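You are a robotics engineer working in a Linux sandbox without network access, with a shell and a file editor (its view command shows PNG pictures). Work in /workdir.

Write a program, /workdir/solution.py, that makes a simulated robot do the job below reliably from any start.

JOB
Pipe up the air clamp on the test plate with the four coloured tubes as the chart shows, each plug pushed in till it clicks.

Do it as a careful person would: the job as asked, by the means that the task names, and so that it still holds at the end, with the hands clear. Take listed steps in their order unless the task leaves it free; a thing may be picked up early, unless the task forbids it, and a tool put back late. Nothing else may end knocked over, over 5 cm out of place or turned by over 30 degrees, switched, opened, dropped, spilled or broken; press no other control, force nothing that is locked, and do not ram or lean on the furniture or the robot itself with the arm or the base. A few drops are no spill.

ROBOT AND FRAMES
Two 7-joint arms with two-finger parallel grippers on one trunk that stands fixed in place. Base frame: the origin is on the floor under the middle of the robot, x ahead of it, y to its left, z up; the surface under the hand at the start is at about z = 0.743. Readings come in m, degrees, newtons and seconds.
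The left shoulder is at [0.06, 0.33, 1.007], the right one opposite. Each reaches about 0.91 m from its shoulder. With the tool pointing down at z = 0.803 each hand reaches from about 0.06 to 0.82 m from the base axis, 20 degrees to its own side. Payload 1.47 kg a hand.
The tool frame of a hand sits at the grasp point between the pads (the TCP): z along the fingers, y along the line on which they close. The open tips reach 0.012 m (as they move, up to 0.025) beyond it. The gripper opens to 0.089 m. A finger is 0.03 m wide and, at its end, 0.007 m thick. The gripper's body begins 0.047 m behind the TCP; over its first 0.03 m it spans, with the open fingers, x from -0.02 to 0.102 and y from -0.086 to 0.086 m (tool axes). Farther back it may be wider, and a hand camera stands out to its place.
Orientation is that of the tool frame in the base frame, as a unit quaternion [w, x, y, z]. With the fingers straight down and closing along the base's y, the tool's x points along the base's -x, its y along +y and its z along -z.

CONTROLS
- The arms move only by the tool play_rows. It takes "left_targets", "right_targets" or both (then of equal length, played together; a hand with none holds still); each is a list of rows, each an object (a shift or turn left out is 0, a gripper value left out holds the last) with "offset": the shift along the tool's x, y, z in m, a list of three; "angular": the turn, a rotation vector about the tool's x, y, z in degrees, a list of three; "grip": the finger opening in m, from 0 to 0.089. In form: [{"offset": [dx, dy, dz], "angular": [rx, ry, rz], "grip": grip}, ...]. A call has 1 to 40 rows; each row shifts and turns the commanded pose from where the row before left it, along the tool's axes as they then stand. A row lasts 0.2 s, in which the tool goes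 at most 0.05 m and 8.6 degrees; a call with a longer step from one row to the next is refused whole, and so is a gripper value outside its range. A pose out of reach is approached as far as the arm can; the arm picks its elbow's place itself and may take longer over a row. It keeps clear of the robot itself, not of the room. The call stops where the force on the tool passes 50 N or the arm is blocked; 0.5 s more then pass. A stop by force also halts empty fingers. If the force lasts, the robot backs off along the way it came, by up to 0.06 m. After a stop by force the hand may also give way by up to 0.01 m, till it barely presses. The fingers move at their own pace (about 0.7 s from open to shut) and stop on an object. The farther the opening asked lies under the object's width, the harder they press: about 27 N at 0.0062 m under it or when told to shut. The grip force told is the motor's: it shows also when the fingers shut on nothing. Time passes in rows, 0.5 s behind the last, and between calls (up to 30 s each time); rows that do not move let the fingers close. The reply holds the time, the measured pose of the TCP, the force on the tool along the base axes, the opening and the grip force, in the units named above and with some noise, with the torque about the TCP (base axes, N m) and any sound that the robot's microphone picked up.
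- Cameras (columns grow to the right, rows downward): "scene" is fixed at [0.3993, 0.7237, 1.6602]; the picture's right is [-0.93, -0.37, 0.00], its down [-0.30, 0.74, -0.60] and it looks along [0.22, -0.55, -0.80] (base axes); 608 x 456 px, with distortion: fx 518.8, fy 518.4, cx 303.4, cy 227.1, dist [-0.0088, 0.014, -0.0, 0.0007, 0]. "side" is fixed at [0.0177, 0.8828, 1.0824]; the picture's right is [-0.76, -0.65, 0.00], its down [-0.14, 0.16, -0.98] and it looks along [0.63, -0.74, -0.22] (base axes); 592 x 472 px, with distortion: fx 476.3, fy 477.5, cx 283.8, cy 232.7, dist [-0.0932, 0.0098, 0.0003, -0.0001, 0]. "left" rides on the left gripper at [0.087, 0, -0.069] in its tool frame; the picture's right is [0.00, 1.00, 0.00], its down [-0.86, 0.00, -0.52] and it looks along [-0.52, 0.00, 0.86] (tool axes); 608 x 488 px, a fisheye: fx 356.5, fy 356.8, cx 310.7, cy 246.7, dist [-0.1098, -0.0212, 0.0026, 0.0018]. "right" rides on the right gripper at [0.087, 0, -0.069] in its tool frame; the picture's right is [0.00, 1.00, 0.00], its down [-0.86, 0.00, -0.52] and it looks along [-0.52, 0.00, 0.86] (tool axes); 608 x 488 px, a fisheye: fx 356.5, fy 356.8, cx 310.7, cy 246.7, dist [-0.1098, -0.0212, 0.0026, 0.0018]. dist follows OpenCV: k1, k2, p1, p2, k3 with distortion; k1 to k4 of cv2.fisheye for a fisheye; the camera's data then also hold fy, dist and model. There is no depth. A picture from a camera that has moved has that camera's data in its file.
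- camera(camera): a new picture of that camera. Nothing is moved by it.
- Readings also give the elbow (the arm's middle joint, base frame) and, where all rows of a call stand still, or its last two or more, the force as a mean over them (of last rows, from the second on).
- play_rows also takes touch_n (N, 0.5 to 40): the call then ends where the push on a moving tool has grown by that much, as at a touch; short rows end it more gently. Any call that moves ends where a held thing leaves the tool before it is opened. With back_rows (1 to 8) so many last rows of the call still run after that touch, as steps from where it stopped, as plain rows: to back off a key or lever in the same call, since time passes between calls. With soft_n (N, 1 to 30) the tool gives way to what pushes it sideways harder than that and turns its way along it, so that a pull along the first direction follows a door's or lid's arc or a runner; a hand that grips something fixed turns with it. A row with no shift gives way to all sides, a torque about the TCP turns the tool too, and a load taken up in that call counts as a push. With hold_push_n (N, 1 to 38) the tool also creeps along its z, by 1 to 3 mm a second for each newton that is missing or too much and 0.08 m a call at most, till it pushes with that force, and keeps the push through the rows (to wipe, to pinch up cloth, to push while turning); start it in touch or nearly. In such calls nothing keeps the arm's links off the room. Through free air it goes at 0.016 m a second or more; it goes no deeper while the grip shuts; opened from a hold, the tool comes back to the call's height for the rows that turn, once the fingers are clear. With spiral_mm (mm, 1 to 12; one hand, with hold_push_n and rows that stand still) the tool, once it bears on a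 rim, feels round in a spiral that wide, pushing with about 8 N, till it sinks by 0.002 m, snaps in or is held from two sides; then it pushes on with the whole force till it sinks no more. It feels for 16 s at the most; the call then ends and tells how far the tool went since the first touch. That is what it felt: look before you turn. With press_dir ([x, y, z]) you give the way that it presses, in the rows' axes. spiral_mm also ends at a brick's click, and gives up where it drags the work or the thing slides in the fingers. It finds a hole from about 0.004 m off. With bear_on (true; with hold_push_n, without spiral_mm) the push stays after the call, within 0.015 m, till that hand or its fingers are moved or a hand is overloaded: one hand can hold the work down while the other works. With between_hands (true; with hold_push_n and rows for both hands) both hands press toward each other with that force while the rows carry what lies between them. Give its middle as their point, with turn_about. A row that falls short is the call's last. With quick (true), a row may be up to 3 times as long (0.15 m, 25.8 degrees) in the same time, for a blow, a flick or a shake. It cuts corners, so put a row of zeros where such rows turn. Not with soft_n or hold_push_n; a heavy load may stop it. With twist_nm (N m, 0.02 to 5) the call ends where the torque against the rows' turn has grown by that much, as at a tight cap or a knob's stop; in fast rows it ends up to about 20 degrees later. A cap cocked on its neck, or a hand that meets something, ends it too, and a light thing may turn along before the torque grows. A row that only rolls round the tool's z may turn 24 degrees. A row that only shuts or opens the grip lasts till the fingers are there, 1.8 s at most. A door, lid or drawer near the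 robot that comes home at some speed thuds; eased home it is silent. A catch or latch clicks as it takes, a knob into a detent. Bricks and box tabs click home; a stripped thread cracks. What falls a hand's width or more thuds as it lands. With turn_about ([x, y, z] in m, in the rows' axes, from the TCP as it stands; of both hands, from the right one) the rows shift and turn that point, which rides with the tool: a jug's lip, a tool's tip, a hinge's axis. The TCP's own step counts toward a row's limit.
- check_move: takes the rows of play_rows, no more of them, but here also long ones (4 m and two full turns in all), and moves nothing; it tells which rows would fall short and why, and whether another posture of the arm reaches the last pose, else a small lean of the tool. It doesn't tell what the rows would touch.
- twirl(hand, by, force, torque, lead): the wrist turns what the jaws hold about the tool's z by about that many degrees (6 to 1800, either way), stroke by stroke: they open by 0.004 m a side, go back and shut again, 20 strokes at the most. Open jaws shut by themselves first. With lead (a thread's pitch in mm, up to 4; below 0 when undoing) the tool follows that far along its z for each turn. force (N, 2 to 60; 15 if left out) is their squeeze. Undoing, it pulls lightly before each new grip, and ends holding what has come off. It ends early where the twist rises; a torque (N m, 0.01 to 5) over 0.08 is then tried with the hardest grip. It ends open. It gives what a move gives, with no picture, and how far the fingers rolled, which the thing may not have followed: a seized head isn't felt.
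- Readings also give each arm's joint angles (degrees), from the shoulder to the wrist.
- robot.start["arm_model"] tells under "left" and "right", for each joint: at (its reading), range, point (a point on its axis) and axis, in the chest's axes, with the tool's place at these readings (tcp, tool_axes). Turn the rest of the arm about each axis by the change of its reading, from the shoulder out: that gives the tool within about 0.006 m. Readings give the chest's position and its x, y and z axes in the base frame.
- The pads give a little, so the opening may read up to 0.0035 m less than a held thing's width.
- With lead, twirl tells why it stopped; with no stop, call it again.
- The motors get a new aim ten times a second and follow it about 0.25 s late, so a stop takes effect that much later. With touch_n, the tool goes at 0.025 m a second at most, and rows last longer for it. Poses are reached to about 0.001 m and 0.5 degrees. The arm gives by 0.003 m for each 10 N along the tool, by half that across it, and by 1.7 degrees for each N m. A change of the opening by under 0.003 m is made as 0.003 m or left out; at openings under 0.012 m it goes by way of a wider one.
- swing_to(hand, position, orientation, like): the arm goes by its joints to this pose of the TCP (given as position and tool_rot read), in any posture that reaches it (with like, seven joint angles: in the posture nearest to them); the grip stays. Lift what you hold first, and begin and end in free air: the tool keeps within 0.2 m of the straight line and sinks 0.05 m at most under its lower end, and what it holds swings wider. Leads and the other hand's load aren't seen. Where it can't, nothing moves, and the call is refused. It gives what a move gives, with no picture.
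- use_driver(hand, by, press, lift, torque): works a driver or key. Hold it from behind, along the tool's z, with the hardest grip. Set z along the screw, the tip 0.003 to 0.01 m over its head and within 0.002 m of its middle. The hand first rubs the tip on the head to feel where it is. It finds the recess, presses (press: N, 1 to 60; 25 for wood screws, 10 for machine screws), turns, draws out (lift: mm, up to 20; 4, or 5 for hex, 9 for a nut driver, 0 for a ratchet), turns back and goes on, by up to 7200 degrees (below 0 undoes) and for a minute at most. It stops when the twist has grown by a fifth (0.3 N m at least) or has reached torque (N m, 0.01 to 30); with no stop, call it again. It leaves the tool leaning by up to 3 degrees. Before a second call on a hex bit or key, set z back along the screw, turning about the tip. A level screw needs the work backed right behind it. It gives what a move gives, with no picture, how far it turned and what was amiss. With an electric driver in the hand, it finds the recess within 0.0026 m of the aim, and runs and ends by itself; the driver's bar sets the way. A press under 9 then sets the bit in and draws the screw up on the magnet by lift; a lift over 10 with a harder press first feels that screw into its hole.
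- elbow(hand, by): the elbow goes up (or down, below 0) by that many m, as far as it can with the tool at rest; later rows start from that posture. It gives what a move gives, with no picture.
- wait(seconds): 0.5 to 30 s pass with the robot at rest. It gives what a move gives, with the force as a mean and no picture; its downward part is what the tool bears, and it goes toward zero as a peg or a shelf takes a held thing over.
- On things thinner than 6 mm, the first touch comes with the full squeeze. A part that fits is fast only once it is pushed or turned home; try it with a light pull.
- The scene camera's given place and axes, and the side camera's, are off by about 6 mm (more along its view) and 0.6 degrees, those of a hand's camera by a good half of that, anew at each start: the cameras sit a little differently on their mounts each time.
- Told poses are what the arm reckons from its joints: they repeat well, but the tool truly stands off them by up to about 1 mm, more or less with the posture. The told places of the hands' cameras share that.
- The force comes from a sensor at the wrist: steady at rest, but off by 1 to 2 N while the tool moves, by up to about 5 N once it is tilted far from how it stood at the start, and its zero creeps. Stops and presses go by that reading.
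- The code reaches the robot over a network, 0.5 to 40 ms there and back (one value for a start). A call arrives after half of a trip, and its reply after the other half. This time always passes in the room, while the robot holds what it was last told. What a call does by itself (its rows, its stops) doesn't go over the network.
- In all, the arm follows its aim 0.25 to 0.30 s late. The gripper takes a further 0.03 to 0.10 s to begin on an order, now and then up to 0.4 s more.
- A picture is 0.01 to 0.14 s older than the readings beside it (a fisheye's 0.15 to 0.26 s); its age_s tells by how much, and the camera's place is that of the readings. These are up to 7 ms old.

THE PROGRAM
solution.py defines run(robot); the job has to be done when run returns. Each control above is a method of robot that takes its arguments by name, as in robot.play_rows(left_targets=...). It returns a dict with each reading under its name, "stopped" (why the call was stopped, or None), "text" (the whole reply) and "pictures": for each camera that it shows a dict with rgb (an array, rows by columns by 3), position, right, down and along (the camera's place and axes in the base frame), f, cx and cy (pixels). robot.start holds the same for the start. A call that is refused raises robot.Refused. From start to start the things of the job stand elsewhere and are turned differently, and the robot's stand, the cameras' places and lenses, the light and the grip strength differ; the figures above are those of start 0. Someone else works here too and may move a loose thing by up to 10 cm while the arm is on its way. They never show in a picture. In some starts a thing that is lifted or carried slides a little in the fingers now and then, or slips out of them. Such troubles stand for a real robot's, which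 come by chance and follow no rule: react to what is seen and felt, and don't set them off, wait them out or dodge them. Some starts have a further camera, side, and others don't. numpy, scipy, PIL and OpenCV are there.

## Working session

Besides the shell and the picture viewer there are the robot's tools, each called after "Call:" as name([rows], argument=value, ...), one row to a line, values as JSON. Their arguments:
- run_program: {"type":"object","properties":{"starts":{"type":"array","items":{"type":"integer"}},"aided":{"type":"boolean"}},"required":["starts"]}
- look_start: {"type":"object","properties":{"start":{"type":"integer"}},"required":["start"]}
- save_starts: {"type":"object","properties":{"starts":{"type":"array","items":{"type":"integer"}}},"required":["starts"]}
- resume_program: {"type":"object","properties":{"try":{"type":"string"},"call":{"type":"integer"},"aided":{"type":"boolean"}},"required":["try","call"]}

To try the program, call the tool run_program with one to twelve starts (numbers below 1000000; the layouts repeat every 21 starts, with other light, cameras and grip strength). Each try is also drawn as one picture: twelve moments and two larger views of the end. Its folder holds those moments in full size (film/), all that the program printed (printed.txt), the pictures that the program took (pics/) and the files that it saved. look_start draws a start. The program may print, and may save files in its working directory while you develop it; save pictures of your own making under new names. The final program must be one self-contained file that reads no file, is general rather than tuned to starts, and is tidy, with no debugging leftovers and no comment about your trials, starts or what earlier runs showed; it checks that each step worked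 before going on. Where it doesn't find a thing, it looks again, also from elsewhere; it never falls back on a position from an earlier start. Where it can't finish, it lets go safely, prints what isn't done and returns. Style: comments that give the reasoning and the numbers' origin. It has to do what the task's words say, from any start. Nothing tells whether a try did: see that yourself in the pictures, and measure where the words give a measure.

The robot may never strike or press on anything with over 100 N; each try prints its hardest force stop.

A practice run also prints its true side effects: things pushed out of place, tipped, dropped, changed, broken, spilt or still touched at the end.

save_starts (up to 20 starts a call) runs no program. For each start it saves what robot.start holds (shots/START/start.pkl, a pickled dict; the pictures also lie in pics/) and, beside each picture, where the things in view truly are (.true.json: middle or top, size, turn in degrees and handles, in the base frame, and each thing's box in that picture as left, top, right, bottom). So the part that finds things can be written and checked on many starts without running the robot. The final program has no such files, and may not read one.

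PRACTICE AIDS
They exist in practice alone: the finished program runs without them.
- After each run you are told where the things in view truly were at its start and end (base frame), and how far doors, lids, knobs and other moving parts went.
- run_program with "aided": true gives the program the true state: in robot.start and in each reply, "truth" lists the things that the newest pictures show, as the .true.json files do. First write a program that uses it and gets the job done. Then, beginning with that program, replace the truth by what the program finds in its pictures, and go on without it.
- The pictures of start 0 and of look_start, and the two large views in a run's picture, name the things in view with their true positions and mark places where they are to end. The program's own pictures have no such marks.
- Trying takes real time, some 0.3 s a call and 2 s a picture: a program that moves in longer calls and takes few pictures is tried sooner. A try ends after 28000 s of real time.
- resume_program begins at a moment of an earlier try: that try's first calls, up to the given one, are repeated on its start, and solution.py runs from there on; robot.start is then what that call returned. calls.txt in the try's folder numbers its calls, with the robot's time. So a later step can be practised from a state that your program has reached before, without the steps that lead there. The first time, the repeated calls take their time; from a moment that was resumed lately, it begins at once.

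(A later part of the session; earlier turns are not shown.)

```bash
cd /workdir; ls; ls dev src; wc -l src/*; cat dev/build.sh; cat dev/hook.py; cat dev/lib.py
```

```text
__pycache__
dev
pics
runs
shots
solution.py
src
start0
view
dev:
base.py
build.sh
e1.py
e2.py
e3.py
e4.py
e5.py
e6.py
e7.py
e8.py
exp_common.py
hook.py
lib.py
mont.py
show.py
t1.py
t2.py
t3.py
t4.py
t5.py
t6.py
truths.py
u1.py
u2.py
u3.py
u4.py
u5.py
u6.py
u7.py
vlog.py
z1.py

src:
p1_head.py
p2_geom.py
p3_ports.py
p4_plugs.py
p5_paths.py
p6_rig.py
p7_survey.py
p8_job.py
   56 src/p1_head.py
  126 src/p2_geom.py
   91 src/p3_ports.py
  212 src/p4_plugs.py
  148 src/p5_paths.py
  112 src/p6_rig.py
  102 src/p7_survey.py
  354 src/p8_job.py
 1201 total
#!/bin/bash
cd /workdir
if [ "$1" = final ]; then cat src/p*.py > solution.py; else cat src/p*.py dev/hook.py $1 > solution.py; fi
python3 -m py_compile solution.py && wc -l solution.py


# ---- development logging
import pickle as _pk
_LOG=[]; _TAG=['']
_F=open('dbg.txt','w',buffering=1)
def print(*a,**k):
    _F.write(' '.join(map(str,a))+'\n')

_look=Rig.look
def _look2(self,hand):
    v=_look(self,hand)
    pic=dict(self.now['pictures'][hand]); 
    _pk.dump(dict(hand=hand,pic=pic,at=v.at,mount=self.mounts[hand],tag=_TAG[0],truth=self.now.get('truth'),t=self.now.get('t'),width=self.now[hand+'_width']),open('v%03d.pkl'%len(_LOG),'wb'))
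    print('   [pic %d %s %s t=%.1f]'%(len(_LOG),hand,_TAG[0],self.now.get('t',0)))
    _LOG.append(1)
    return v
Rig.look=_look2
_call=Rig.call
def _call2(self,tool,**a):
    r=_call(self,tool,**a)
    if tool not in('camera','check_move'):
        hs=[h for h in HANDS if h+'_targets' in a or a.get('hand')==h]
        ex=[l for l in r['text'].split('\n') if not l.startswith(('t:','left_','right_','chest','left joints allow','right joints allow','stops so far','stopped in','truth'))]
        print('   t%.1f %s'%(r.get('t',0),tool[:4]),*['%s %s w%.4f F%s J%s'%(h[0],np.r_[self.at(h)[:3].round(4),self.at(h)[3:].round(1)].tolist(),self.now[h+'_width'],self.now[h+'_wrist_force'],[round(j) for j in self.now[h+'_joint angles']]) for h in hs],(r['stopped'] or '')[:80],str(ex)[:300] if ex else '')
    return r
Rig.call=_call2
np.set_printoptions(suppress=True,precision=4,linewidth=200)
import sys,glob,json,pickle,os,types,numpy as np,cv2
np.set_printoptions(suppress=True,precision=4,linewidth=170)
def source(): return ''.join(open(f).read() for f in sorted(glob.glob('/workdir/src/p*.py')))
S=types.ModuleType('S'); open('/tmp/_sol.py','w').write(source()); exec(compile(source(),'/tmp/_sol.py','exec'),S.__dict__)
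def load(s): return pickle.load(open(f'/workdir/shots/{s}/start.pkl','rb'))
def mont(ims,cols,name='/workdir/view/z.png'):
    h=max(i.shape[0] for i in ims); w=max(i.shape[1] for i in ims)
    rows=(len(ims)+cols-1)//cols
    M=np.zeros((h*rows,w*cols,3),np.uint8)
    for k,i in enumerate(ims):
        M[(k//cols)*h:(k//cols)*h+i.shape[0],(k%cols)*w:(k%cols)*w+i.shape[1]]=i
    cv2.imwrite(name,M[:,:,::-1])
def label(im,t,sc=0.7):
    im=np.ascontiguousarray(im).copy(); cv2.putText(im,str(t),(5,20),0,sc,(255,0,255),2 if sc>0.5 else 1); return im
def rundir(run):
    g=sorted(glob.glob(f'/workdir/runs/{run}')) or sorted(glob.glob(f'/workdir/runs/*_start{run}')); return g[-1]
def rec(run,i): return pickle.load(open(f'{rundir(run)}/v{i:03d}.pkl','rb'))
def nrec(run): return len(glob.glob(rundir(run)+'/v*.pkl'))
def platef(run):
    o,y,m=pickle.load(open(rundir(run)+'/plate.pkl','rb')); return S.Plate(o,y),m
def view(run,i):
    e=rec(run,i); v=S.View(e['hand'],e['pic'],e['at'],platef(run)[1][e['hand']]); T=e['truth']; v.truth=(T['things'] if isinstance(T,dict) else T) or []; v.tag=e['tag']; return v
def overlay(v,p,k=4,half=0.04):
    c=v.project(p.point); n=int(half*v.focal[0]/np.linalg.norm(p.point-v.place)); k=150/n
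    M=np.array([[k,0,150-k*c[0]],[0,k,150-k*c[1]]]); im=cv2.warpAffine(v.rgb,M,(300,300),flags=cv2.INTER_CUBIC)
    px=(np.mgrid[0:300,0:300][::-1].reshape(2,-1).T-150)/k+c
    for part in (S.STUB,S.SLEEVE,S.COLLAR,S.STEM):
        d=S.outline_distance(v,px,p.point,p.axis,part).reshape(300,300); im[abs(d)*k<0.5]=(255,0,255)
    return im
```

```bash
cd /workdir; cat src/p1_head.py src/p2*.py src/p3*.py
```

```text
"""Pipe up the air clamp: four tubes, eight push-in plugs."""
import itertools

import cv2
import numpy as np
from scipy.optimize import least_squares
from scipy.spatial.transform import Rotation

HANDS = ("left", "right")
SIDE = {"left": 1.0, "right": -1.0}
UP = np.array([0.0, 0.0, 1.0])

# ---------------------------------------------------------------- the work
# All sizes are in metres, measured in calibrated hand-camera pictures.  The plate's frame has its
# origin in port A; u points into the ports, v to the left along their row, and w up.
CHART = {"yellow": ("M", "G"), "blue": ("OUT", "P"), "red": ("A", "NOSE"), "green": ("B", "REAR")}
PORT_V = {"M": 0.340, "G": 0.225, "OUT": 0.175, "P": 0.050, "A": 0.0, "B": -0.050,
          "REAR": -0.161, "NOSE": -0.319}
PORT_Z = 0.790          # first guess of the ports' height; the survey measures it
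PLATE_W = -0.0445       # the plate's top
TABLE_W = -0.0500       # the bench under the 5.5 mm plate
PLATE = (-0.210, 0.090, -0.500, 0.500, TABLE_W, PLATE_W)      # boxes: from and to in u, v and w
BENCH = (-0.310, 0.450, -0.650, 0.650, -0.090, TABLE_W)
FIXTURES = np.array([
    (0.000, 0.042, 0.319, 0.361, PLATE_W, 0.032),       # gauge block
    (0.004, 0.034, 0.306, 0.374, 0.032, 0.104),         # its dial
    (0.000, 0.060, 0.153, 0.247, PLATE_W, 0.032),       # regulator
    (0.006, 0.054, 0.177, 0.223, 0.032, 0.078),         # its knob
    (0.060, 0.125, 0.190, 0.210, PLATE_W, 0.012),       # its supply pipe
    (0.000, 0.040, -0.072, 0.072, PLATE_W, 0.032),      # valve
    (0.002, 0.038, -0.062, 0.062, 0.032, 0.062),        # its solenoid and silencers
    (0.000, 0.062, -0.338, -0.142, PLATE_W, 0.036),     # clamp cylinder
    (-0.002, 0.064, -0.384, -0.338, -0.034, 0.034),     # its rod and pad
    (0.120, 0.400, -0.360, 0.360, TABLE_W, 0.080),      # wherever the leaning chart may stand
    (0.160, 0.400, -0.360, 0.360, 0.080, 0.225)])

# A plug's parts as rings: distance along its axis from its middle, and radius.
TUBE_R, PLUG_R, COLLAR_FACE, TIP = 0.003, 0.0062, 0.009, 0.021
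STUB = ((-0.031, TUBE_R), (-0.020, TUBE_R))                           # the tube's end and the sleeve
SLEEVE = ((-0.020, 0.005), (-0.0185, PLUG_R), (0.002, PLUG_R))        # have the tube's colour,
COLLAR = ((0.002, 0.0056), (COLLAR_FACE, 0.0056))                     # collar and stem are brass
STEM = ((COLLAR_FACE, 0.0026), (0.0195, 0.0026), (TIP, 0.0015))
SPAN = {"yellow": 0.315, "blue": 0.323, "red": 0.465, "green": 0.315}  # plug to plug, lying straight

# ---------------------------------------------------------------- the hands
OPEN = 0.026            # jaws 6.5 mm wider than a plug on each side
FINGERTIP = 0.025       # how far the fingers reach past the TCP at that opening
GRIPPER = np.array([                                    # boxes in the tool's x, y and z, jaws at OPEN
    (-0.016, 0.016, 0.013, 0.020, 0.012, FINGERTIP), (-0.016, 0.016, -0.020, -0.013, 0.012, FINGERTIP),
    (-0.016, 0.016, 0.013, 0.028, -0.020, 0.012), (-0.016, 0.016, -0.028, -0.013, -0.020, 0.012),
    (-0.019, 0.019, 0.013, 0.040, -0.030, -0.008), (-0.019, 0.019, -0.040, -0.013, -0.030, -0.008),
    (-0.019, 0.019, 0.020, 0.066, -0.060, -0.024), (-0.019, 0.019, -0.066, -0.020, -0.060, -0.024),
    (-0.024, 0.037, -0.052, 0.052, -0.155, -0.046),     # body
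    (-0.058, -0.030, -0.018, 0.018, -0.127, -0.085),    # block on its front
    (0.037, 0.112, -0.020, 0.020, -0.125, -0.064),      # camera
    (-0.045, 0.045, -0.045, 0.045, -0.270, -0.155)])    # wrist


# ---------------------------------------------------------------- geometry
def unit(v):
    return v / np.linalg.norm(v, axis=-1, keepdims=True)


def wrap(degrees):
    return (degrees + 180.0) % 360.0 - 180.0


def heading(yaw, pitch=0.0):
    a, b = np.radians([yaw, pitch])
    return np.array([np.cos(a) * np.cos(b), np.sin(a) * np.cos(b), np.sin(b)])


def bearing(v):
    return np.degrees(np.arctan2(v[1], v[0]))


def pose(point, yaw, tilt=0.0, roll=0.0):
    """A hand's pose: TCP, then yaw (the way the tool's -x points, which is the way the camera looks
    and a held plug points), tilt (fingers forward) and roll, in degrees.  Yaw is not wrapped."""
    return np.array([*point, yaw, tilt, roll], float)


def axes(at):
    """The tool's axes, as columns, for one pose or for an array of poses."""
    turn = Rotation.from_euler("ZYX", at[..., 3:] * [1.0, -1.0, 1.0], degrees=True)
    return turn.as_matrix() * [-1.0, 1.0, -1.0]


def moved(at, by):
    return pose(at[:3] + by, *at[3:])


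def skin(box, step=0.008):
    """Points on the faces of a box."""
    ticks = [np.linspace(a, b, int((b - a) / step) + 2) for a, b in np.reshape(box, (3, 2))]
    points = np.stack(np.meshgrid(*ticks), -1).reshape(-1, 3)
    return points[((points == box[0::2]) | (points == box[1::2])).any(1)]


def box_distance(points, boxes):
    """How far each point is from the nearest box; below 0 inside one."""
    boxes = np.reshape(boxes, (-1, 6))
    out = np.maximum(boxes[:, 0::2] - points[..., None, :], points[..., None, :] - boxes[:, 1::2])
    return (np.linalg.norm(np.maximum(out, 0.0), axis=-1) + np.minimum(out.max(-1), 0.0)).min(-1)


GRIPPER_SKIN = [skin(box) for box in GRIPPER]


class Plate:
    """Where the test plate lies: port A and the heading into the ports."""

    def __init__(self, origin, yaw):
        self.origin, self.yaw = np.array(origin, float), float(yaw)
        self.axes = np.array([heading(yaw), heading(yaw + 90.0), UP])

    def to_base(self, uvw):
        return self.origin + np.asarray(uvw, float) @ self.axes

    def to_plate(self, xyz):
        return (np.asarray(xyz, float) - self.origin) @ self.axes.T

    def port(self, name):
        return self.to_base([0.0, PORT_V[name], 0.0])

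    def floor(self, xyz):
        """The height of what lies under a point: the plate or the bench."""
        u, v, _ = np.moveaxis(self.to_plate(xyz), -1, 0)
        on_plate = (u > PLATE[0]) & (u < PLATE[1]) & (np.abs(v) < PLATE[3])
        return self.origin[2] + np.where(on_plate, PLATE_W, TABLE_W)

    def clearance(self, at, boxes=FIXTURES):
        """How near the hand comes to the boxes at this pose."""
        return box_distance(self.to_plate(at[:3] + np.vstack(GRIPPER_SKIN) @ axes(at).T), boxes).min()


class View:
    """One picture of a hand's fisheye, with the hand's pose at that moment."""

    def __init__(self, hand, picture, at, mount=np.zeros(6)):
        self.hand, self.at, self.rgb = hand, at, picture["rgb"]
        self.focal = np.array([picture["f"], picture["fy"]])
        self.centre = np.array([picture["cx"], picture["cy"]])
        self.dist = np.array(picture["dist"], float)
        self.told_place = np.array(picture["position"], float)
        told = np.array([picture["right"], picture["down"], picture["along"]]).T
        self.told_axes = Rotation.from_matrix(told).as_matrix()
        self.set_mount(mount)

    def set_mount(self, mount):
        """Allow for how the camera really sits on the hand: a shift and a turn in its own axes."""
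        self.place = self.told_place + self.told_axes @ mount[:3]
        self.axes = self.told_axes @ Rotation.from_rotvec(mount[3:]).as_matrix()

    def project(self, points):
        q = (np.asarray(points) - self.place) @ self.axes
        r = np.hypot(q[..., 0], q[..., 1]) + 1e-12
        angle = np.minimum(np.arctan2(r, q[..., 2]), 1.3)   # the lens model folds back farther out
        bent = angle * (1.0 + angle ** 2 * np.polyval(self.dist[::-1], angle ** 2))
        return q[..., :2] * (bent / r)[..., None] * self.focal + self.centre

    def rays(self, pixels):
        xy = (np.asarray(pixels, float) - self.centre) / self.focal
        bent = np.linalg.norm(xy, axis=-1) + 1e-12
        angle = bent.copy()
        for _ in range(8):
            angle = np.minimum(bent / (1.0 + angle ** 2 * np.polyval(self.dist[::-1], angle ** 2)), 1.3)
        q = np.concatenate([xy * (np.sin(angle) / bent)[..., None], np.cos(angle)[..., None]], -1)
        return q @ self.axes.T

    def on_plane(self, pixels, point, normal):
        d = self.rays(pixels)
        return self.place + d * (((point - self.place) @ normal) / (d @ normal))[..., None]

    def flatten(self, image, corner, across, down, shape):
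        """The picture as it would look painted on a plane: one pixel per step across and down."""
        coarse = 8      # the lens bends so slowly that every eighth point is enough to compute
        rows, cols = [(np.arange(n // coarse + 3) - 0.5) * coarse - 0.5 for n in shape]
        grid = self.project(corner + rows[:, None, None] * down + cols[:, None] * across)
        grid = cv2.resize(grid.astype(np.float32), None, fx=coarse, fy=coarse)
        grid = grid[coarse:coarse + shape[0], coarse:coarse + shape[1]]
        return cv2.remap(image, grid, None, cv2.INTER_LINEAR)


# ---------------------------------------------------------------- finding the ports
def brassiness(view):
    """Yellow against blue, as a ratio, so that shade and exposure drop out."""
    rgb = view.rgb.astype(np.float32)
    return np.log((rgb[..., 0] + rgb[..., 1] + 16.0) / (2.0 * rgb[..., 2] + 16.0))


def ring_match(view, middle, yaw, half_width, half_height, step):
    """How well a port's brass ring (a hexagon of 16.4 mm round one of 10 mm) matches at each point
    of an upright patch.  Gives the scores and a function from their indices to points."""
    k = int(0.011 / step)
    y, z = np.abs(np.mgrid[-k:k + 1, -k:k + 1][::-1]) * step
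    size = np.maximum(z, 0.5 * z + 0.866 * y)
    pixel = np.linalg.norm(middle - view.place) / view.focal[0]
    ring = cv2.GaussianBlur(((size > 0.005) & (size < 0.0082)).astype(np.float32), (0, 0),
                            np.clip(pixel, 0.0005, 0.0012) / step)
    across, down = heading(yaw - 90.0) * step, -UP * step
    cols, rows = int(half_width / step), int(half_height / step)
    patch = view.flatten(brassiness(view), middle - (cols + k) * across - (rows + k) * down,
                         across, down, (2 * (rows + k) + 1, 2 * (cols + k) + 1))
    score = cv2.matchTemplate(patch, ring, cv2.TM_CCOEFF_NORMED)
    # Brass stands out from steel or paint by about 1 in this measure: ignore fainter patterns.
    contrast = cv2.matchTemplate(patch, ring, cv2.TM_CCOEFF) / (ring.var() * ring.size)
    score[contrast < 0.2] = 0.0
    return score, lambda i, j: middle + np.multiply.outer(j - cols, across) + np.multiply.outer(i - rows, down)


def see_port(view, point, yaw, within):
    """The pixel of the empty port that lies within some distance of the point, or None."""
    score, place = ring_match(view, point, yaw, within, within, 0.00025)
    i, j = np.unravel_index(score.argmax(), score.shape)
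    if score[i, j] < 0.82 or not (0 < i < score.shape[0] - 1 and 0 < j < score.shape[1] - 1):
        return None
    di, dj = [0.5 * (a - c) / (a - 2.0 * b + c) for a, b, c in (score[i - 1:i + 2, j], score[i, j - 1:j + 2])]
    return view.project(place(i + di, j + dj))


def find_plate(views):
    """Look for brass rings on upright planes across the bench, then for the ports' spacing in them."""
    spots = []
    for view, x in itertools.product(views, np.arange(0.52, 0.90, 0.03)):
        score, place = ring_match(view, np.array([x, view.place[1], PORT_Z]), 0.0, 0.35, 0.022, 0.001)
        i, j = np.nonzero((score > 0.7) & (score == cv2.dilate(score, np.ones((15, 15), np.uint8))))
        points = view.on_plane(view.project(place(i, j)), UP * PORT_Z, UP)
        spots += zip(score[i, j], points)
    rings, weights = [], []
    for score, point in sorted(spots, key=lambda spot: -spot[0]):
        if len(rings) < 30 and all(np.linalg.norm(point - other) > 0.015 for other in rings):
            rings.append(point)
            weights.append(score)
    best, plate = 3.6, None     # five of the eight ports at least
    for a, b in itertools.permutations(rings, 2):
        yaw = wrap(bearing(a - b) - 90.0)
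        for va, vb in itertools.combinations(PORT_V.values(), 2):
            if abs(yaw) < 35.0 and va - vb > 0.1 and abs(np.linalg.norm(a - b) - (va - vb)) < 0.012:
                guess = Plate((a + b - heading(yaw + 90.0) * (va + vb)) / 2.0, yaw)
                gaps = np.linalg.norm([rings - guess.port(name) for name in PORT_V], axis=2)
                fit = (np.array(weights) * np.maximum(1.0 - (gaps / 0.02) ** 2, 0.0)).max(1).sum()
                if fit > best:
                    best, plate = fit, guess
    return plate


def adjust(views, plate, mounts, within):
    """Fit the plate's pose and both cameras' mounts to all sightings of ports in the views."""
    seen = []
    for view in views:
        pixels = {name: see_port(view, plate.port(name), plate.yaw, within) for name in PORT_V}
        names = [name for name in PORT_V if pixels[name] is not None]
        if names:
            seen.append((view, names, np.array([pixels[name] for name in names])))

    def unpack(x):
        fitted = dict(zip(HANDS, x[4:].reshape(2, 6)))
        for view in views:
            view.set_mount(fitted[view.hand])
        return Plate(x[:3], np.degrees(x[3])), fitted

    def misfit(x):
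        fitted = unpack(x)[0]
        errors = [(view.project([fitted.port(name) for name in names]) - pixels).ravel() / 0.5
                  for view, names, pixels in seen]
        # The mounts are said to be off by some 3 mm (more along the view) and 0.35 degrees.
        return np.concatenate(errors + [x[4:] / np.tile([0.003, 0.003, 0.006, 0.007, 0.007, 0.007], 2)])

    start = np.r_[plate.origin, np.radians(plate.yaw), mounts["left"], mounts["right"]]
    fit = least_squares(misfit, start, x_scale=1e-3, loss="soft_l1")
    counts = {hand: sum(len(names) for view, names, _ in seen if view.hand == hand) for hand in HANDS}
    return (*unpack(fit.x), counts)
```

```bash
cd /workdir; cat src/p4*.py src/p5*.py
```

```text
# ---------------------------------------------------------------- finding tubes and plugs
BRASS = 0.55            # brass glints and mirrors, so it reads only this much in the yellow map


def sample(image, pixels):
    """The image's values at an array of pixels; 0 outside it."""
    flat = np.reshape(pixels, (-1, pixels.shape[-2], 2)).astype(np.float32)
    values = [cv2.remap(image, flat[k:k + 30000], None, cv2.INTER_LINEAR) for k in range(0, len(flat), 30000)]
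    return np.concatenate(values).reshape(pixels.shape[:-1] + image.shape[2:])


def colour_cast(views, plate):
    """The colour in which a camera shows the plate's grey mat."""
    mat = plate.to_base(skin(np.array([-0.19, -0.02, -0.48, 0.48, PLATE_W, PLATE_W]), 0.01))
    rgb = np.vstack([sample(view.rgb, view.project(mat)) for view in views]).astype(float)
    rgb = rgb[(rgb.min(1) > 50) & (rgb.max(1) < 250)]
    return np.median(rgb / rgb.mean(1, keepdims=True), 0)


def read_colours(view, plate, cast):
    """Give the view a map from 0 to 1 for each tube's colour, and maps of what hides the bench."""
    r, g, b = np.moveaxis(view.rgb.astype(np.float32) / cast.astype(np.float32), -1, 0)
    total = r + g + b + 12.0        # damps the grain in the dark
    x, y = (r - g) / total, (r + g - 2.0 * b) / total
    # In (x, y) red lies at (.50, .54), yellow and brass at (.11, .67), green at (-.31, .16) and blue
    # at (-.14, -.67); the bench's wood at (.10, .27) and the plate's green strip at (-.07, 0).
    off_yellow = np.maximum(x - 0.165 * y, 0.0) + np.maximum(-x - 0.05, 0.0)
    maps = {"red": (x - 0.25 * np.abs(y) - 0.06) / 0.24, "green": (0.25 * np.minimum(y, 0.0) - x - 0.07) / 0.17,
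            "blue": (-y - 0.10) / 0.45, "yellow": (y - 1.5 * off_yellow - 0.22) / 0.34}
    view.colour = {name: np.clip(values, 0.0, 1.0) for name, values in maps.items()}

    def not_behind(bodies):
        mask = np.ones(r.shape, np.float32)
        for points in bodies:
            points = points[unit(points - view.place) @ view.axes[:, 2] > 0.3]
            if len(points) > 2:
                cv2.fillConvexPoly(mask, cv2.convexHull(view.project(points).round().astype(np.int32)), 0.0)
        return mask

    in_lens = (cv2.blur(view.rgb.max(2), (5, 5)) > 8).astype(np.float32)
    view.past_hand = in_lens * not_behind(view.at[:3] + part @ axes(view.at).T for part in GRIPPER_SKIN[:9])
    view.open = view.past_hand * not_behind(plate.to_base(skin(box, 0.02)) for box in FIXTURES[:9])


class Hold:
    """A place to take a tube by: a plug's middle and the way it points, or a spot on the tube."""

    def __init__(self, colour, point, yaw, pitch=0.0, is_plug=True, quality=0.0):
        self.colour, self.point, self.yaw, self.pitch = colour, np.array(point, float), yaw, pitch
        self.is_plug, self.quality = is_plug, quality
        self.axis = heading(yaw, pitch)

    def __repr__(self):
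        return f"{self.colour} {'plug' if self.is_plug else 'tube'} at {self.point.round(3)}"


def outline_distance(view, pixels, point, axis, part):
    """How many pixels each of the pixels lies outside the outline of a part of a plug."""
    side = unit(np.cross(axis, view.place - point))
    angles = np.arange(12)[:, None] * np.pi / 6.0
    rim = np.cos(angles) * side + np.sin(angles) * np.cross(axis, side)
    corners = view.project(point + np.vstack([along * axis + radius * rim for along, radius in part]))
    hull = corners[cv2.convexHull(corners.astype(np.float32), returnPoints=False)[:, 0]]
    edges = np.roll(hull, -1, 0) - hull
    normals = unit(edges[:, ::-1] * [1.0, -1.0] + 1e-9)
    return (pixels @ normals.T - (hull * normals).sum(1)).max(1)


def fit_plug(views, guess, prior, mask="open"):
    """Move a model of the plug until its outline matches the colours in the views.  prior gives further
    misfits of (point, yaw, pitch).  The result's quality is the share of the sleeve that is explained."""
    def regions(plug, margin):
        found = []
        for view in views:
            ends = view.project(plug.point + np.outer([STUB[0][0], 0.0, TIP], plug.axis))
            scale = view.focal[0] / np.linalg.norm(plug.point - view.place)     # pixels a metre
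            low, high = ends.min(0) - 0.016 * scale, ends.max(0) + 0.016 * scale
            stride = max(1, int(scale * 0.0009))
            pixels = np.mgrid[int(low[0]):int(high[0]):stride, int(low[1]):int(high[1]):stride].reshape(2, -1).T
            near = outline_distance(view, pixels, plug.point, plug.axis, ((STUB[0][0], PLUG_R), (TIP, PLUG_R)))
            back = unit(ends[0] - ends[1])
            pixels = pixels[(near < margin * scale) & ((pixels - ends[0]) @ back < -0.002 * scale)]
            if len(pixels):
                pixels = pixels[sample(getattr(view, mask), pixels) > 0.5]
            if len(pixels) > 20:
                seen = [sample(view.colour[name], pixels) for name in (plug.colour, "yellow")]
                found.append((view, pixels, seen, scale))
        return found

    def drawn(view, pixels, x, soft):
        axis = heading(x[3], x[4])
        stub, sleeve, collar, stem = [1.0 / (1.0 + np.exp(np.clip(
            outline_distance(view, pixels, x[:3], axis, part) / soft, -30, 30))) for part in (STUB, SLEEVE, COLLAR, STEM)]
        colour, brass = np.maximum(stub, sleeve), np.maximum(collar, stem)
        if (view.place - x[:3]) @ axis < 0.0:     # seen from behind, the sleeve hides the collar
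            return colour, np.maximum(brass - colour, 0.0)
        return np.maximum(colour - brass, 0.0), brass

    def misfits(x, found, blur):
        errors = []
        for view, pixels, (own, yellow), scale in found:
            colour, brass = drawn(view, pixels, x, 0.5 + blur * scale)
            error = [own - colour - BRASS * brass] if guess.colour == "yellow" else [own - colour, yellow - BRASS * brass]
            errors.append(np.concatenate(error) * 25.0 / np.sqrt(len(pixels)))
        return np.concatenate(errors + [prior(x[:3], x[3], x[4])])

    plug, x = guess, np.r_[guess.point, guess.yaw, guess.pitch]
    for margin, blur in ((0.007, 0.0008), (0.003, 0.0)):
        found = regions(plug, margin)
        if len(found) < len(views):
            return Hold(guess.colour, guess.point, guess.yaw, guess.pitch)
        steps = np.array([0.001, 0.001, 0.001, 2.0, 2.0])
        x = x + steps * least_squares(lambda d: misfits(x + steps * d, found, blur), np.zeros(5),
                                      ftol=1e-3, max_nfev=15).x
        plug = Hold(guess.colour, x[:3], x[3], x[4])
    overlaps = []
    for view, pixels, (own, _), scale in found:
        colour, brass = drawn(view, pixels, x, 0.5)
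        colour = colour + BRASS * brass * (guess.colour == "yellow")
        overlaps.append(np.minimum(own, colour).sum() / (np.maximum(own, colour).sum() + 1e-6))
    plug.quality = min(overlaps)
    return plug


# Where (along, across, in mm from its middle) a lying plug shows its own colour or not, and how much
# each group of points counts: sleeve, tube, beside the sleeve, beside the tube, ahead of the tip.
PLUG_PATTERN = [([(s, t) for s in (-16, -11, -6, -1) for t in (-4, 4)], 1.0),
                ([(s, 0) for s in (-28, -35, -42)], 0.4),
                ([(s, t) for s in (-17, -10, -3) for t in (-11, 11)], -0.5),
                ([(s, t) for s in (-33, -40) for t in (-8, 8)], -0.5),
                ([(s, t) for s in (30, 36) for t in (-4, 0, 4)], -1.5)]
BRASS_PATTERN = [([(6, -3), (6, 3), (12, 0), (17, 0)], 0.4)]
TUBE_PATTERN = [([(s, 0) for s in range(-20, 21, 5)], 1.0),
                ([(s, t) for s in (-20, -10, 0, 10, 20) for t in (-7, 7)], -1.0)]


class Map:
    """A view's colours painted on the plane in which lying tubes have their middle."""
    STEP = 0.0015
    CORNER = np.array([-0.42, -0.68, PLATE_W + 0.005])
    SHAPE = (410, 906)      # to 0.19 in u, short of the chart's coloured lines

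    def __init__(self, view, plate):
        self.view, self.plate = view, plate
        self.colour = {name: view.flatten(values * view.open, plate.to_base(self.CORNER), plate.axes[1] * self.STEP,
                                          plate.axes[0] * self.STEP, self.SHAPE) for name, values in view.colour.items()}

    def points(self, cells):
        return self.plate.to_base(self.CORNER + np.c_[cells * self.STEP, np.zeros(len(cells))])

    def match(self, name, cells, pattern):
        """The pattern's score at each cell, for each of 48 headings."""
        turns = np.exp(1j * np.radians(np.arange(48) * 7.5))
        score = 0.0
        for points, weight in pattern:
            z = (cells @ [1, 1j])[:, None, None] + turns[:, None] * (np.array(points) @ [1, 1j]) * 0.001 / self.STEP
            score = score + weight * sample(self.colour[name], np.stack([z.imag, z.real], -1)).mean(-1)
        return score

    def cells(self, chosen, near, within):
        cells = np.argwhere(chosen)
        if near is not None:
            cells = cells[np.linalg.norm((self.points(cells) - near)[:, :2], axis=1) < within]
        return cells

    def best(self, name, cells, score, least, apart, is_plug):
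        """The best matches that lie at least some way apart."""
        holds, points, peaks = [], self.points(cells), score.max(1)
        while peaks.max() > least:
            k = peaks.argmax()
            holds.append(Hold(name, points[k], self.plate.yaw + 7.5 * score[k].argmax(), 0.0, is_plug, peaks[k]))
            peaks[np.linalg.norm(points - points[k], axis=1) < apart] = -np.inf
        return holds

    def plugs(self, name, near=None, within=0.0):
        thick = (cv2.blur(self.colour[name], (6, 6)) > 0.72).astype(np.uint8)     # a tube alone is too thin
        cells = self.cells(cv2.dilate(thick, np.ones((9, 9), np.uint8)), near, within)
        cells = cells[cells.sum(1) % 2 == 0]
        if not len(cells):
            return []
        score = self.match(name, cells, PLUG_PATTERN) + self.match("yellow", cells, BRASS_PATTERN)
        # A plug scores 1.1 to 1.5, a bare tube end under 1; for yellow the brass points add 0.2 to both.
        return self.best(name, cells, score, 1.22 if name == "yellow" else 1.04, 0.04, True)[:3]

    def spots(self, name, near=None, within=0.0):
        """Places where the tube runs straight enough to be taken."""
        cells = self.cells(cv2.blur(self.colour[name], (3, 3)) > 0.55, near, within)
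        if not len(cells):
            return []
        return self.best(name, cells, self.match(name, cells, TUBE_PATTERN), 0.5, 0.015, False)


def lying_plug(view, guess, plate):
    """A plug as one view shows it, if it lies on the plate or the bench."""
    height = plate.floor(guess.point) + PLUG_R
    start = Hold(guess.colour, view.on_plane(view.project(guess.point), UP * height, UP), guess.yaw)
    return fit_plug([view], start, lambda point, yaw, pitch: [(point[2] - height) / 0.0003, pitch / 1.0])


def crossing(views, pixels):
    """The point that lies nearest to the rays through one pixel of each view."""
    across = [np.eye(3) - np.outer(d, d) for d in (view.rays(pixel) for view, pixel in zip(views, pixels))]
    return np.linalg.solve(sum(across), sum(a @ view.place for a, view in zip(across, views)))


def plug_from(views, guesses, plate):
    """A plug as two views show it.  It may be off the bench: on a tube, or past the bench's edge."""
    point = crossing(views, [view.project(guess.point) for view, guess in zip(views, guesses)])
    start = Hold(guesses[-1].colour, point, guesses[-1].yaw)
    return fit_plug(views, start, lambda point, yaw, pitch: [pitch / 30.0])


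# ---------------------------------------------------------------- planning the hands' paths
TILT = 10.0             # with the fingers leaning forward this much, the hand's front clears the gauge
IN_HAND = np.array([-0.010, 0.0, 0.024])    # a held plug's middle: its collar just ahead of the fingers
STAND_OFF = 0.030       # from the tip to the port, where both show between the fingers
HOVER = 0.045           # over a hold, for the last look at it
TRAVEL_Z = 0.96         # fingertips 35 mm over the tallest part, the gauge
REACH = 0.638           # upper arm and forearm are 0.649 long together
WRIST_SLACK = 20.0      # how far a swing of the elbow carries the yaw past the last joint's stops


def shoulder(hand):
    return np.array([0.06, 0.33 * SIDE[hand], 1.007])


def stretch(hand, path):
    """From the shoulder to the wrist, which lies 0.247 behind the TCP and 0.076 beside the tool's axis."""
    z = axes(path)[..., 2]
    arm = path[..., :3] - 0.247 * z - shoulder(hand)
    along = (arm * z).sum(-1)
    return np.hypot(along, np.sqrt((arm * arm).sum(-1) - along ** 2) - 0.076)


def twist(hand, path):
    """The yaw counted from the arm's own bearing.  The last joint allows 5 to 355 degrees."""
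    return path[..., 3] - bearing((path[..., :3] - shoulder(hand)).T)


def windings(hand, path):
    """The path with those whole turns added to its yaw that the wrist can follow."""
    paths = [path + [0.0, 0.0, 0.0, 360.0 * k, 0.0, 0.0] for k in range(-2, 3)]
    return [path for path in paths if np.abs(twist(hand, path) - 180.0).max() <= 180.0 + WRIST_SLACK]


def strain(hand, path):
    """0 for an easy path, about 1 near the arm's limits, and infinite past them."""
    far, turned = stretch(hand, path).max(), np.abs(twist(hand, path) - 180.0).max() - 180.0
    if far > REACH or turned > WRIST_SLACK:
        return np.inf
    return max(far - 0.61, 0.0) / 0.03 + max(turned + 5.0, 0.0) / 25.0


def eased(hand, at, margin=20.0):
    """A pose that need not be exact, drawn in and turned until it is easy for the arm."""
    at = at.copy()
    while stretch(hand, at) > 0.615 and np.linalg.norm((at[:3] - shoulder(hand))[:2]) > 0.25:
        at[:2] += 0.005 * unit((shoulder(hand) - at[:3])[:2])
    turned = twist(hand, at)
    at[3] += np.clip(turned, margin, 360.0 - margin) - turned
    return at


def holding(point, yaw, tilt=TILT, in_hand=IN_HAND):
    """The hand's pose that has a held plug's middle at the point."""
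    at = pose(point, yaw, tilt)
    return moved(at, -axes(at) @ in_hand)


def grasp_pose(hold):
    """Jaws across the plug or the tube.  A tube is taken upright, with the tips 3 mm below its middle."""
    if hold.is_plug:
        return holding(hold.point, hold.yaw, TILT + hold.pitch)
    return pose(hold.point + UP * (FINGERTIP - TUBE_R), hold.yaw)


def fits(plate, at):
    """Whether the open hand can go down to this grasp: clear of the fixtures all the way, and with no
    finger on the plate's rim while the thing lies lower, on the bench."""
    return (plate.to_plate(at[:3])[0] < 0.03 and plate.clearance(at, PLATE) > -0.003
            and all(plate.clearance(moved(at, UP * up)) > 0.004 for up in (0.0, 0.03, 0.06, 0.10, 0.14)))


def before_port(plate, port, gap):
    """Where a plug's middle is when its tip is a gap before the port."""
    return plate.port(port) - (gap + TIP) * plate.axes[0]


def tail_end(plate, colour, port, angle):
    """The free plug of a tube that is plugged in at one end and trails towards the robot, at an angle
    to the left."""
    point = before_port(plate, port, -0.012) + (SPAN[colour] - 0.012) * heading(plate.yaw + 180.0 - angle)
    point[2] = plate.floor(point) + PLUG_R
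    return Hold(colour, point, plate.yaw + 180.0 - 1.2 * angle)


def tail_angles(colour):
    """Angles at which a trailing tube's free plug rests on the bare bench between the plate's rim and
    the bench's edge, where no other tube lies, and the shortfall in that."""
    best = np.degrees(np.arccos(0.265 / (SPAN[colour] - 0.012)))
    options = [(best, 0.0)] + [(best / 2.0, 0.3)] * (SPAN[colour] < 0.35)
    return [(side * angle, cost) for angle, cost in options for side in (1.0, -1.0)]


def first_path(plate, hand, grasp, colour, port, angle):
    """Lift the tube by one plug until it hangs free, turn it, lay its tail down at the angle and end
    before the port.  Gives the path and how far the hand falls short of where the tail should land."""
    span, end = SPAN[colour], holding(before_port(plate, port, STAND_OFF), plate.yaw)
    ends = windings(hand, end[None])
    end = min(ends, key=lambda path: strain(hand, path) + abs(path[0, 3] - grasp[3]) / 2000.0)[0]
    # From a level plug the tube hangs down to 0.055 less than its span and 0.145 behind the hand.
    height = plate.origin[2] + PLATE_W + span - 0.02
    landing = tail_end(plate, colour, port, angle).point - 0.015 * plate.axes[0]
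    top = landing + 0.13 * plate.axes[0]
    top[2] = height
    wanted = holding(top, end[3], 20.0)
    top = eased(hand, wanted)
    # While it turns, the tube's middle stays over the plate: clear of the fixtures and of the edge.
    turning = []
    for t in np.linspace(0.0, 1.0, int(abs(top[3] - grasp[3]) / 25.0) + 3)[:-1]:
        at = grasp + t * (top - grasp)
        u = -0.14 + 0.07 * np.cos(np.radians(at[3] - plate.yaw))
        at[:3] += (u - plate.to_plate(at[:3])[0]) * plate.axes[0]
        turning.append(eased(hand, pose([*at[:2], top[2]], at[3], TILT), 5.0))
    # The tail's end stays where it lands if the hand comes down on a circle about it.
    laying = []
    for t in np.linspace(0.0, 1.0, 7)[1:-1]:
        at = top + t * (end - top)
        radius = (1.0 - t) * np.linalg.norm(top[:3] - landing) + t * np.linalg.norm(end[:3] - landing)
        at[:3] = landing + radius * unit(at[:3] - landing)
        at[:3] -= max(plate.to_plate(at[:3] - end[:3] + plate.origin)[0] + 0.04 * (1.0 - t), 0.0) * plate.axes[0]
        laying.append(at)
    path = [moved(grasp, UP * 0.04), *turning, top, *laying, end]
    return np.array(path), np.linalg.norm(top[:3] - wanted[:3])


def second_path(plate, plug, first, second):
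    """Bend a tube that is plugged in at one end into a U: the free plug goes round the first one on a
    shrinking radius, so the tube never pulls at it.  The path begins with the grasp."""
    pivot = before_port(plate, first, 0.009)      # where the tube leaves the first plug
    side = np.sign(PORT_V[second] - PORT_V[first])

    def polar(point, axis):
        arm = point + SLEEVE[0][0] * axis - pivot
        return np.array([np.linalg.norm(arm[:2]), wrap(plate.yaw + 180.0 - bearing(arm)), arm[2]])

    a, b = polar(plug.point, plug.axis), polar(before_port(plate, second, STAND_OFF), plate.axes[0])
    likely = plate.yaw + 180.0 - 1.5 * a[1]
    yaws = likely + wrap(plug.yaw - likely), plate.yaw + 180.0 - 180.0 * side
    path = [holding(plug.point, yaws[0], TILT + plug.pitch)]
    for t in np.linspace(0.0, 1.0, 11):
        yaw = yaws[0] + t * (yaws[1] - yaws[0])
        slack = 0.012 * (1.0 - t)
        radius = a[0] + (b[0] - a[0]) * (1.0 - (1.0 - t) ** 1.3) - slack
        point = pivot + radius * heading(plate.yaw + 180.0 - a[1] - t * (b[1] - a[1]))
        point += UP * 0.035 * (1.0 - t ** 4)      # over the loops that are there already
        path.append(holding(point - SLEEVE[0][0] * heading(yaw), yaw))
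```

```bash
cd /workdir; cat src/p6*.py src/p7*.py
```

```text
# ---------------------------------------------------------------- moving the arms
class Trouble(Exception):
    """A step did not work; the message says how."""


def rows_along(path, step, turn):
    """Rows for play_rows that lead through a list of poses, with no row longer than step or turn."""
    poses = [path[0]]
    for a, b in zip(path, path[1:]):
        n = int(max(np.linalg.norm(b[:3] - a[:3]) / step, np.linalg.norm(b[3:] - a[3:]) / turn)) + 1
        poses += [a + (b - a) * (k + 1) / n for k in range(n)]
    return [{"offset": ((b[:3] - a[:3]) @ axes(a)).tolist(),
             "angular": Rotation.from_matrix(axes(a).T @ axes(b)).as_rotvec(degrees=True).tolist()}
            for a, b in zip(poses, poses[1:])]


class Rig:
    """The two arms, with their latest readings."""

    def __init__(self, robot):
        self.robot, self.now = robot, dict(robot.start)
        self.mounts = {hand: np.zeros(6) for hand in HANDS}
        self.sounds = []

    def call(self, tool, **arguments):
        reply = getattr(self.robot, tool)(**arguments)
        self.now.update(reply)
        self.sounds += [line for line in reply["text"].splitlines() if line.startswith("heard")]
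        return reply

    def heard(self, sound):
        """Whether the microphone has picked up this sound since it was last asked for."""
        before, self.sounds = self.sounds, [line.replace(sound, "") for line in self.sounds]
        return before != self.sounds

    def width(self, hand):
        return self.now[hand + "_width"]

    def at(self, hand):
        """The hand's pose.  Its last joint stops where the yaw equals the arm's own bearing, so the
        yaw is counted from there: 0 to 360 degrees more than that bearing."""
        point, (w, x, y, z) = np.array(self.now[hand + "_position"]), self.now[hand + "_tool_rot"]
        turn = Rotation.from_matrix(Rotation.from_quat([x, y, z, w]).as_matrix() * [-1.0, 1.0, -1.0])
        yaw, pitch, roll = turn.as_euler("ZYX", degrees=True)
        near = bearing(point - shoulder(hand)) + 180.0 + SIDE[hand] * self.now[hand + "_joint angles"][6]
        return pose(point, near + wrap(yaw - near), -pitch, roll)

    def wound(self, hand, to):
        """The pose, wound the way that is nearest to how the wrist stands."""
        now = self.at(hand)[3]
        return min(windings(hand, to[None]), key=lambda path: abs(path[0, 3] - now))[0]

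    def play(self, paths, step=0.045, turn=8.0, grip=None, rest=0, **options):
        """Move one or both hands through lists of poses.  Gives the last reply."""
        rows = {hand: rows_along([self.at(hand), *path], step, turn) for hand, path in paths.items()}
        count = max(map(len, rows.values())) + rest
        for hand in rows:
            rows[hand] += [{}] * (count - len(rows[hand]))
            if grip is not None:
                rows[hand][0]["grip"] = grip
        for k in range(0, count, 40):
            reply = self.call("play_rows", **{hand + "_targets": rows[hand][k:k + 40] for hand in rows}, **options)
            if reply["stopped"]:
                break
        return reply

    def go(self, paths, **options):
        """Move through free air, and make sure that the hands got there."""
        for _ in range(2):
            reply = self.play(paths, **options)
            if reply["stopped"]:
                raise Trouble("a move was stopped: " + reply["stopped"])
            errors = np.abs([self.at(hand) - path[-1] for hand, path in paths.items()])
            if errors[:, :3].max() < 0.006 and errors[:, 3:].max() < 2.5:
                return
            paths = {hand: path[-1:] for hand, path in paths.items()}
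        raise Trouble("a pose was out of reach")

    def settle(self, hand, to):
        """The joints stick by a millimetre or two: step again until the reading agrees."""
        for _ in range(3):
            if np.linalg.norm(self.at(hand)[:3] - to[:3]) < 0.0005:
                break
            self.go({hand: [to]}, step=0.012)

    def grip(self, hand, width):
        self.call("play_rows", **{hand + "_targets": [{"grip": width}]})

    def unwind(self, hand):
        """Reaching out from near the shoulder can leave the upper arm turned half round, near the
        stops of its first and third joints.  Swing it back, with the hand where it is."""
        joints, at = self.now[hand + "_joint angles"], self.at(hand)
        if abs(joints[2]) > 70.0:
            towards = bearing(at[:3] - shoulder(hand))
            like = [-SIDE[hand] * towards, 10.0, 0.0, joints[3], 0.0, joints[5],
                    float(np.clip(SIDE[hand] * (at[3] - towards - 180.0), -170.0, 170.0))]
            try:
                self.call("swing_to", hand=hand, position=at[:3].tolist(),
                          orientation=self.now[hand + "_tool_rot"], like=like)
            except self.robot.Refused:
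                pass    # the rows may well do without it

    def look(self, hand):
        """A picture; the hand has to have been still for 0.3 s, as a fisheye's picture is that old."""
        picture = self.call("camera", camera=hand)["pictures"][hand]
        return View(hand, picture, self.at(hand), self.mounts[hand])

    def look_from(self, paths, **options):
        self.go(paths, rest=2, **options)
        return [self.look(hand) for hand in paths]


# ---------------------------------------------------------------- looking the work over
def survey(rig):
    """Find the plate, then look at its ports from several sides to calibrate both cameras."""
    def look(place, yaw, tilt, roll=0.0):
        return rig.look_from({hand: [eased(hand, rig.wound(hand, pose(place(s), yaw(s), tilt, roll * s)), 5.0)]
                              for hand, s in SIDE.items()}, grip=OPEN)

    views = []
    for x, y, z in ((0.51, 0.17, 0.97), (0.56, 0.25, 0.97), (0.46, 0.14, 0.97), (0.60, 0.14, 1.04)):
        views += look(lambda s: [x, s * y, z], lambda s: 0.0, 15.0)
        plate = find_plate(views)
        if plate:
            break
    else:
        raise Trouble("the test plate's ports were not found")
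    for k, (u, v, w, yaw, tilt, roll) in enumerate((
            (-0.13, 0.15, 0.09, 0.0, 20.0, 0.0), (-0.09, 0.15, 0.16, 45.0, 10.0, 0.0),
            (-0.12, 0.22, 0.12, 15.0, 12.0, 22.0), (-0.10, 0.26, 0.10, 10.0, 15.0, 0.0),
            (-0.09, 0.13, 0.13, 20.0, 10.0, -10.0))):
        views += look(lambda s: plate.to_base([u, s * v, w]), lambda s: plate.yaw + s * yaw, tilt, roll)
        if k >= 2:
            for within in (0.016, 0.005):
                plate, rig.mounts, counts = adjust(views, plate, rig.mounts, within)
            if min(counts.values()) >= 12:      # twice as many numbers as a mount has unknowns, twice over
                break
    if min(counts.values()) < 6:
        raise Trouble("the ports were seen too seldom to calibrate the cameras")
    return plate, {hand: colour_cast([view for view in views if view.hand == hand], plate) for hand in HANDS}


def colour_at(views, name, points, mask="open"):
    """How surely a tube of this colour is at each point: every view that sees the point has to show it."""
    least = np.full(len(points), np.inf)
    for view in views:
        pixels = view.project(points)
        least = np.where(sample(getattr(view, mask), pixels) > 0.5, np.minimum(least, sample(view.colour[name], pixels)), least)
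    return np.where(np.isinf(least), 0.0, least)


def in_the_way(views, hold, raised):
    """Whether another tube lies where the fingers have to go.  Loose tubes lie flat; the raised ones,
    which are plugged in, are looked for up to the ports' height, and between the fingers too."""
    frame = np.array([hold.axis, heading(hold.yaw + 90.0), UP])
    middle = hold.point - hold.axis * (0.010 if hold.is_plug else 0.0)
    for name in CHART:
        boxes = [(0.0115, 0.022, -0.002, 0.002)]
        if name in raised and name != hold.colour:
            boxes.append((0.0, 0.026, 0.014, 0.040))
        if name == hold.colour and len(views) < 2:
            continue
        for near, far, low, high in boxes:
            grid = np.mgrid[-0.018:0.019:0.002, near:far:0.002, low:high:0.003].reshape(3, -1).T
            points = middle + np.vstack([grid, grid * [1.0, -1.0, 1.0]]) @ frame
            if (colour_at(views, name, points) > 0.5).sum() > 5:
                return True
    return False


class Overview:
    """The tubes as views from above show them: for each colour its free plugs, spots along it, and
    whether something lies across it or hides a part of it."""

    def __init__(self, views, plate, plugged):
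        self.views, maps = views, [Map(view, plate) for view in views]
        self.plugs, self.spots, self.covered = {}, {}, {}
        for name, ports in CHART.items():
            taken = [before_port(plate, port, -0.012) for port in ports if port in plugged]
            if len(taken) == 2:
                continue
            found, self.spots[name] = [], []
            for flat in maps:
                view = flat.view
                self.spots[name] += [spot for spot in flat.spots(name) if self.nearest(spot.point)[0] is view
                                     and box_distance(plate.to_plate(spot.point), BENCH) < 0.02]
                for guess in flat.plugs(name):
                    ray = unit(guess.point - view.place)
                    if -ray[2] > 0.6 and all(np.linalg.norm(np.cross(point - view.place, ray)) > 0.025 for point in taken):
                        plug = lying_plug(view, guess, plate)
                        if plug.quality > 0.68:     # a bare piece of tube gives about 0.55
                            found.append((plug.quality * guess.quality * -ray[2], plug))
            self.plugs[name] = []
            for _, plug in sorted(found, key=lambda entry: -entry[0]):
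                if len(self.plugs[name]) + len(taken) < 2 and all(
                        np.linalg.norm(plug.point - other.point) > 0.05 for other in self.plugs[name]):
                    self.plugs[name].append(plug)
            self.covered[name] = self.crossed(name, maps)

    def nearest(self, point):
        """The view that looks most steeply on the point, in a list of one."""
        return [max(self.views, key=lambda view: sample(view.open, view.project(point[None]))[0]
                    - unit(point - view.place)[2])]

    def crossed(self, name, maps):
        """A tube that runs under another one shows as two or more long pieces."""
        if not self.spots[name]:
            return True
        middle = np.median([spot.point for spot in self.spots[name]], 0)
        flat = next(flat for flat in maps if flat.view is self.nearest(middle)[0])
        stats = cv2.connectedComponentsWithStats((flat.colour[name] > 0.4).astype(np.uint8))[2][1:]
        return (np.hypot(stats[:, 2], stats[:, 3]) * Map.STEP > 0.04).sum() > 1
```

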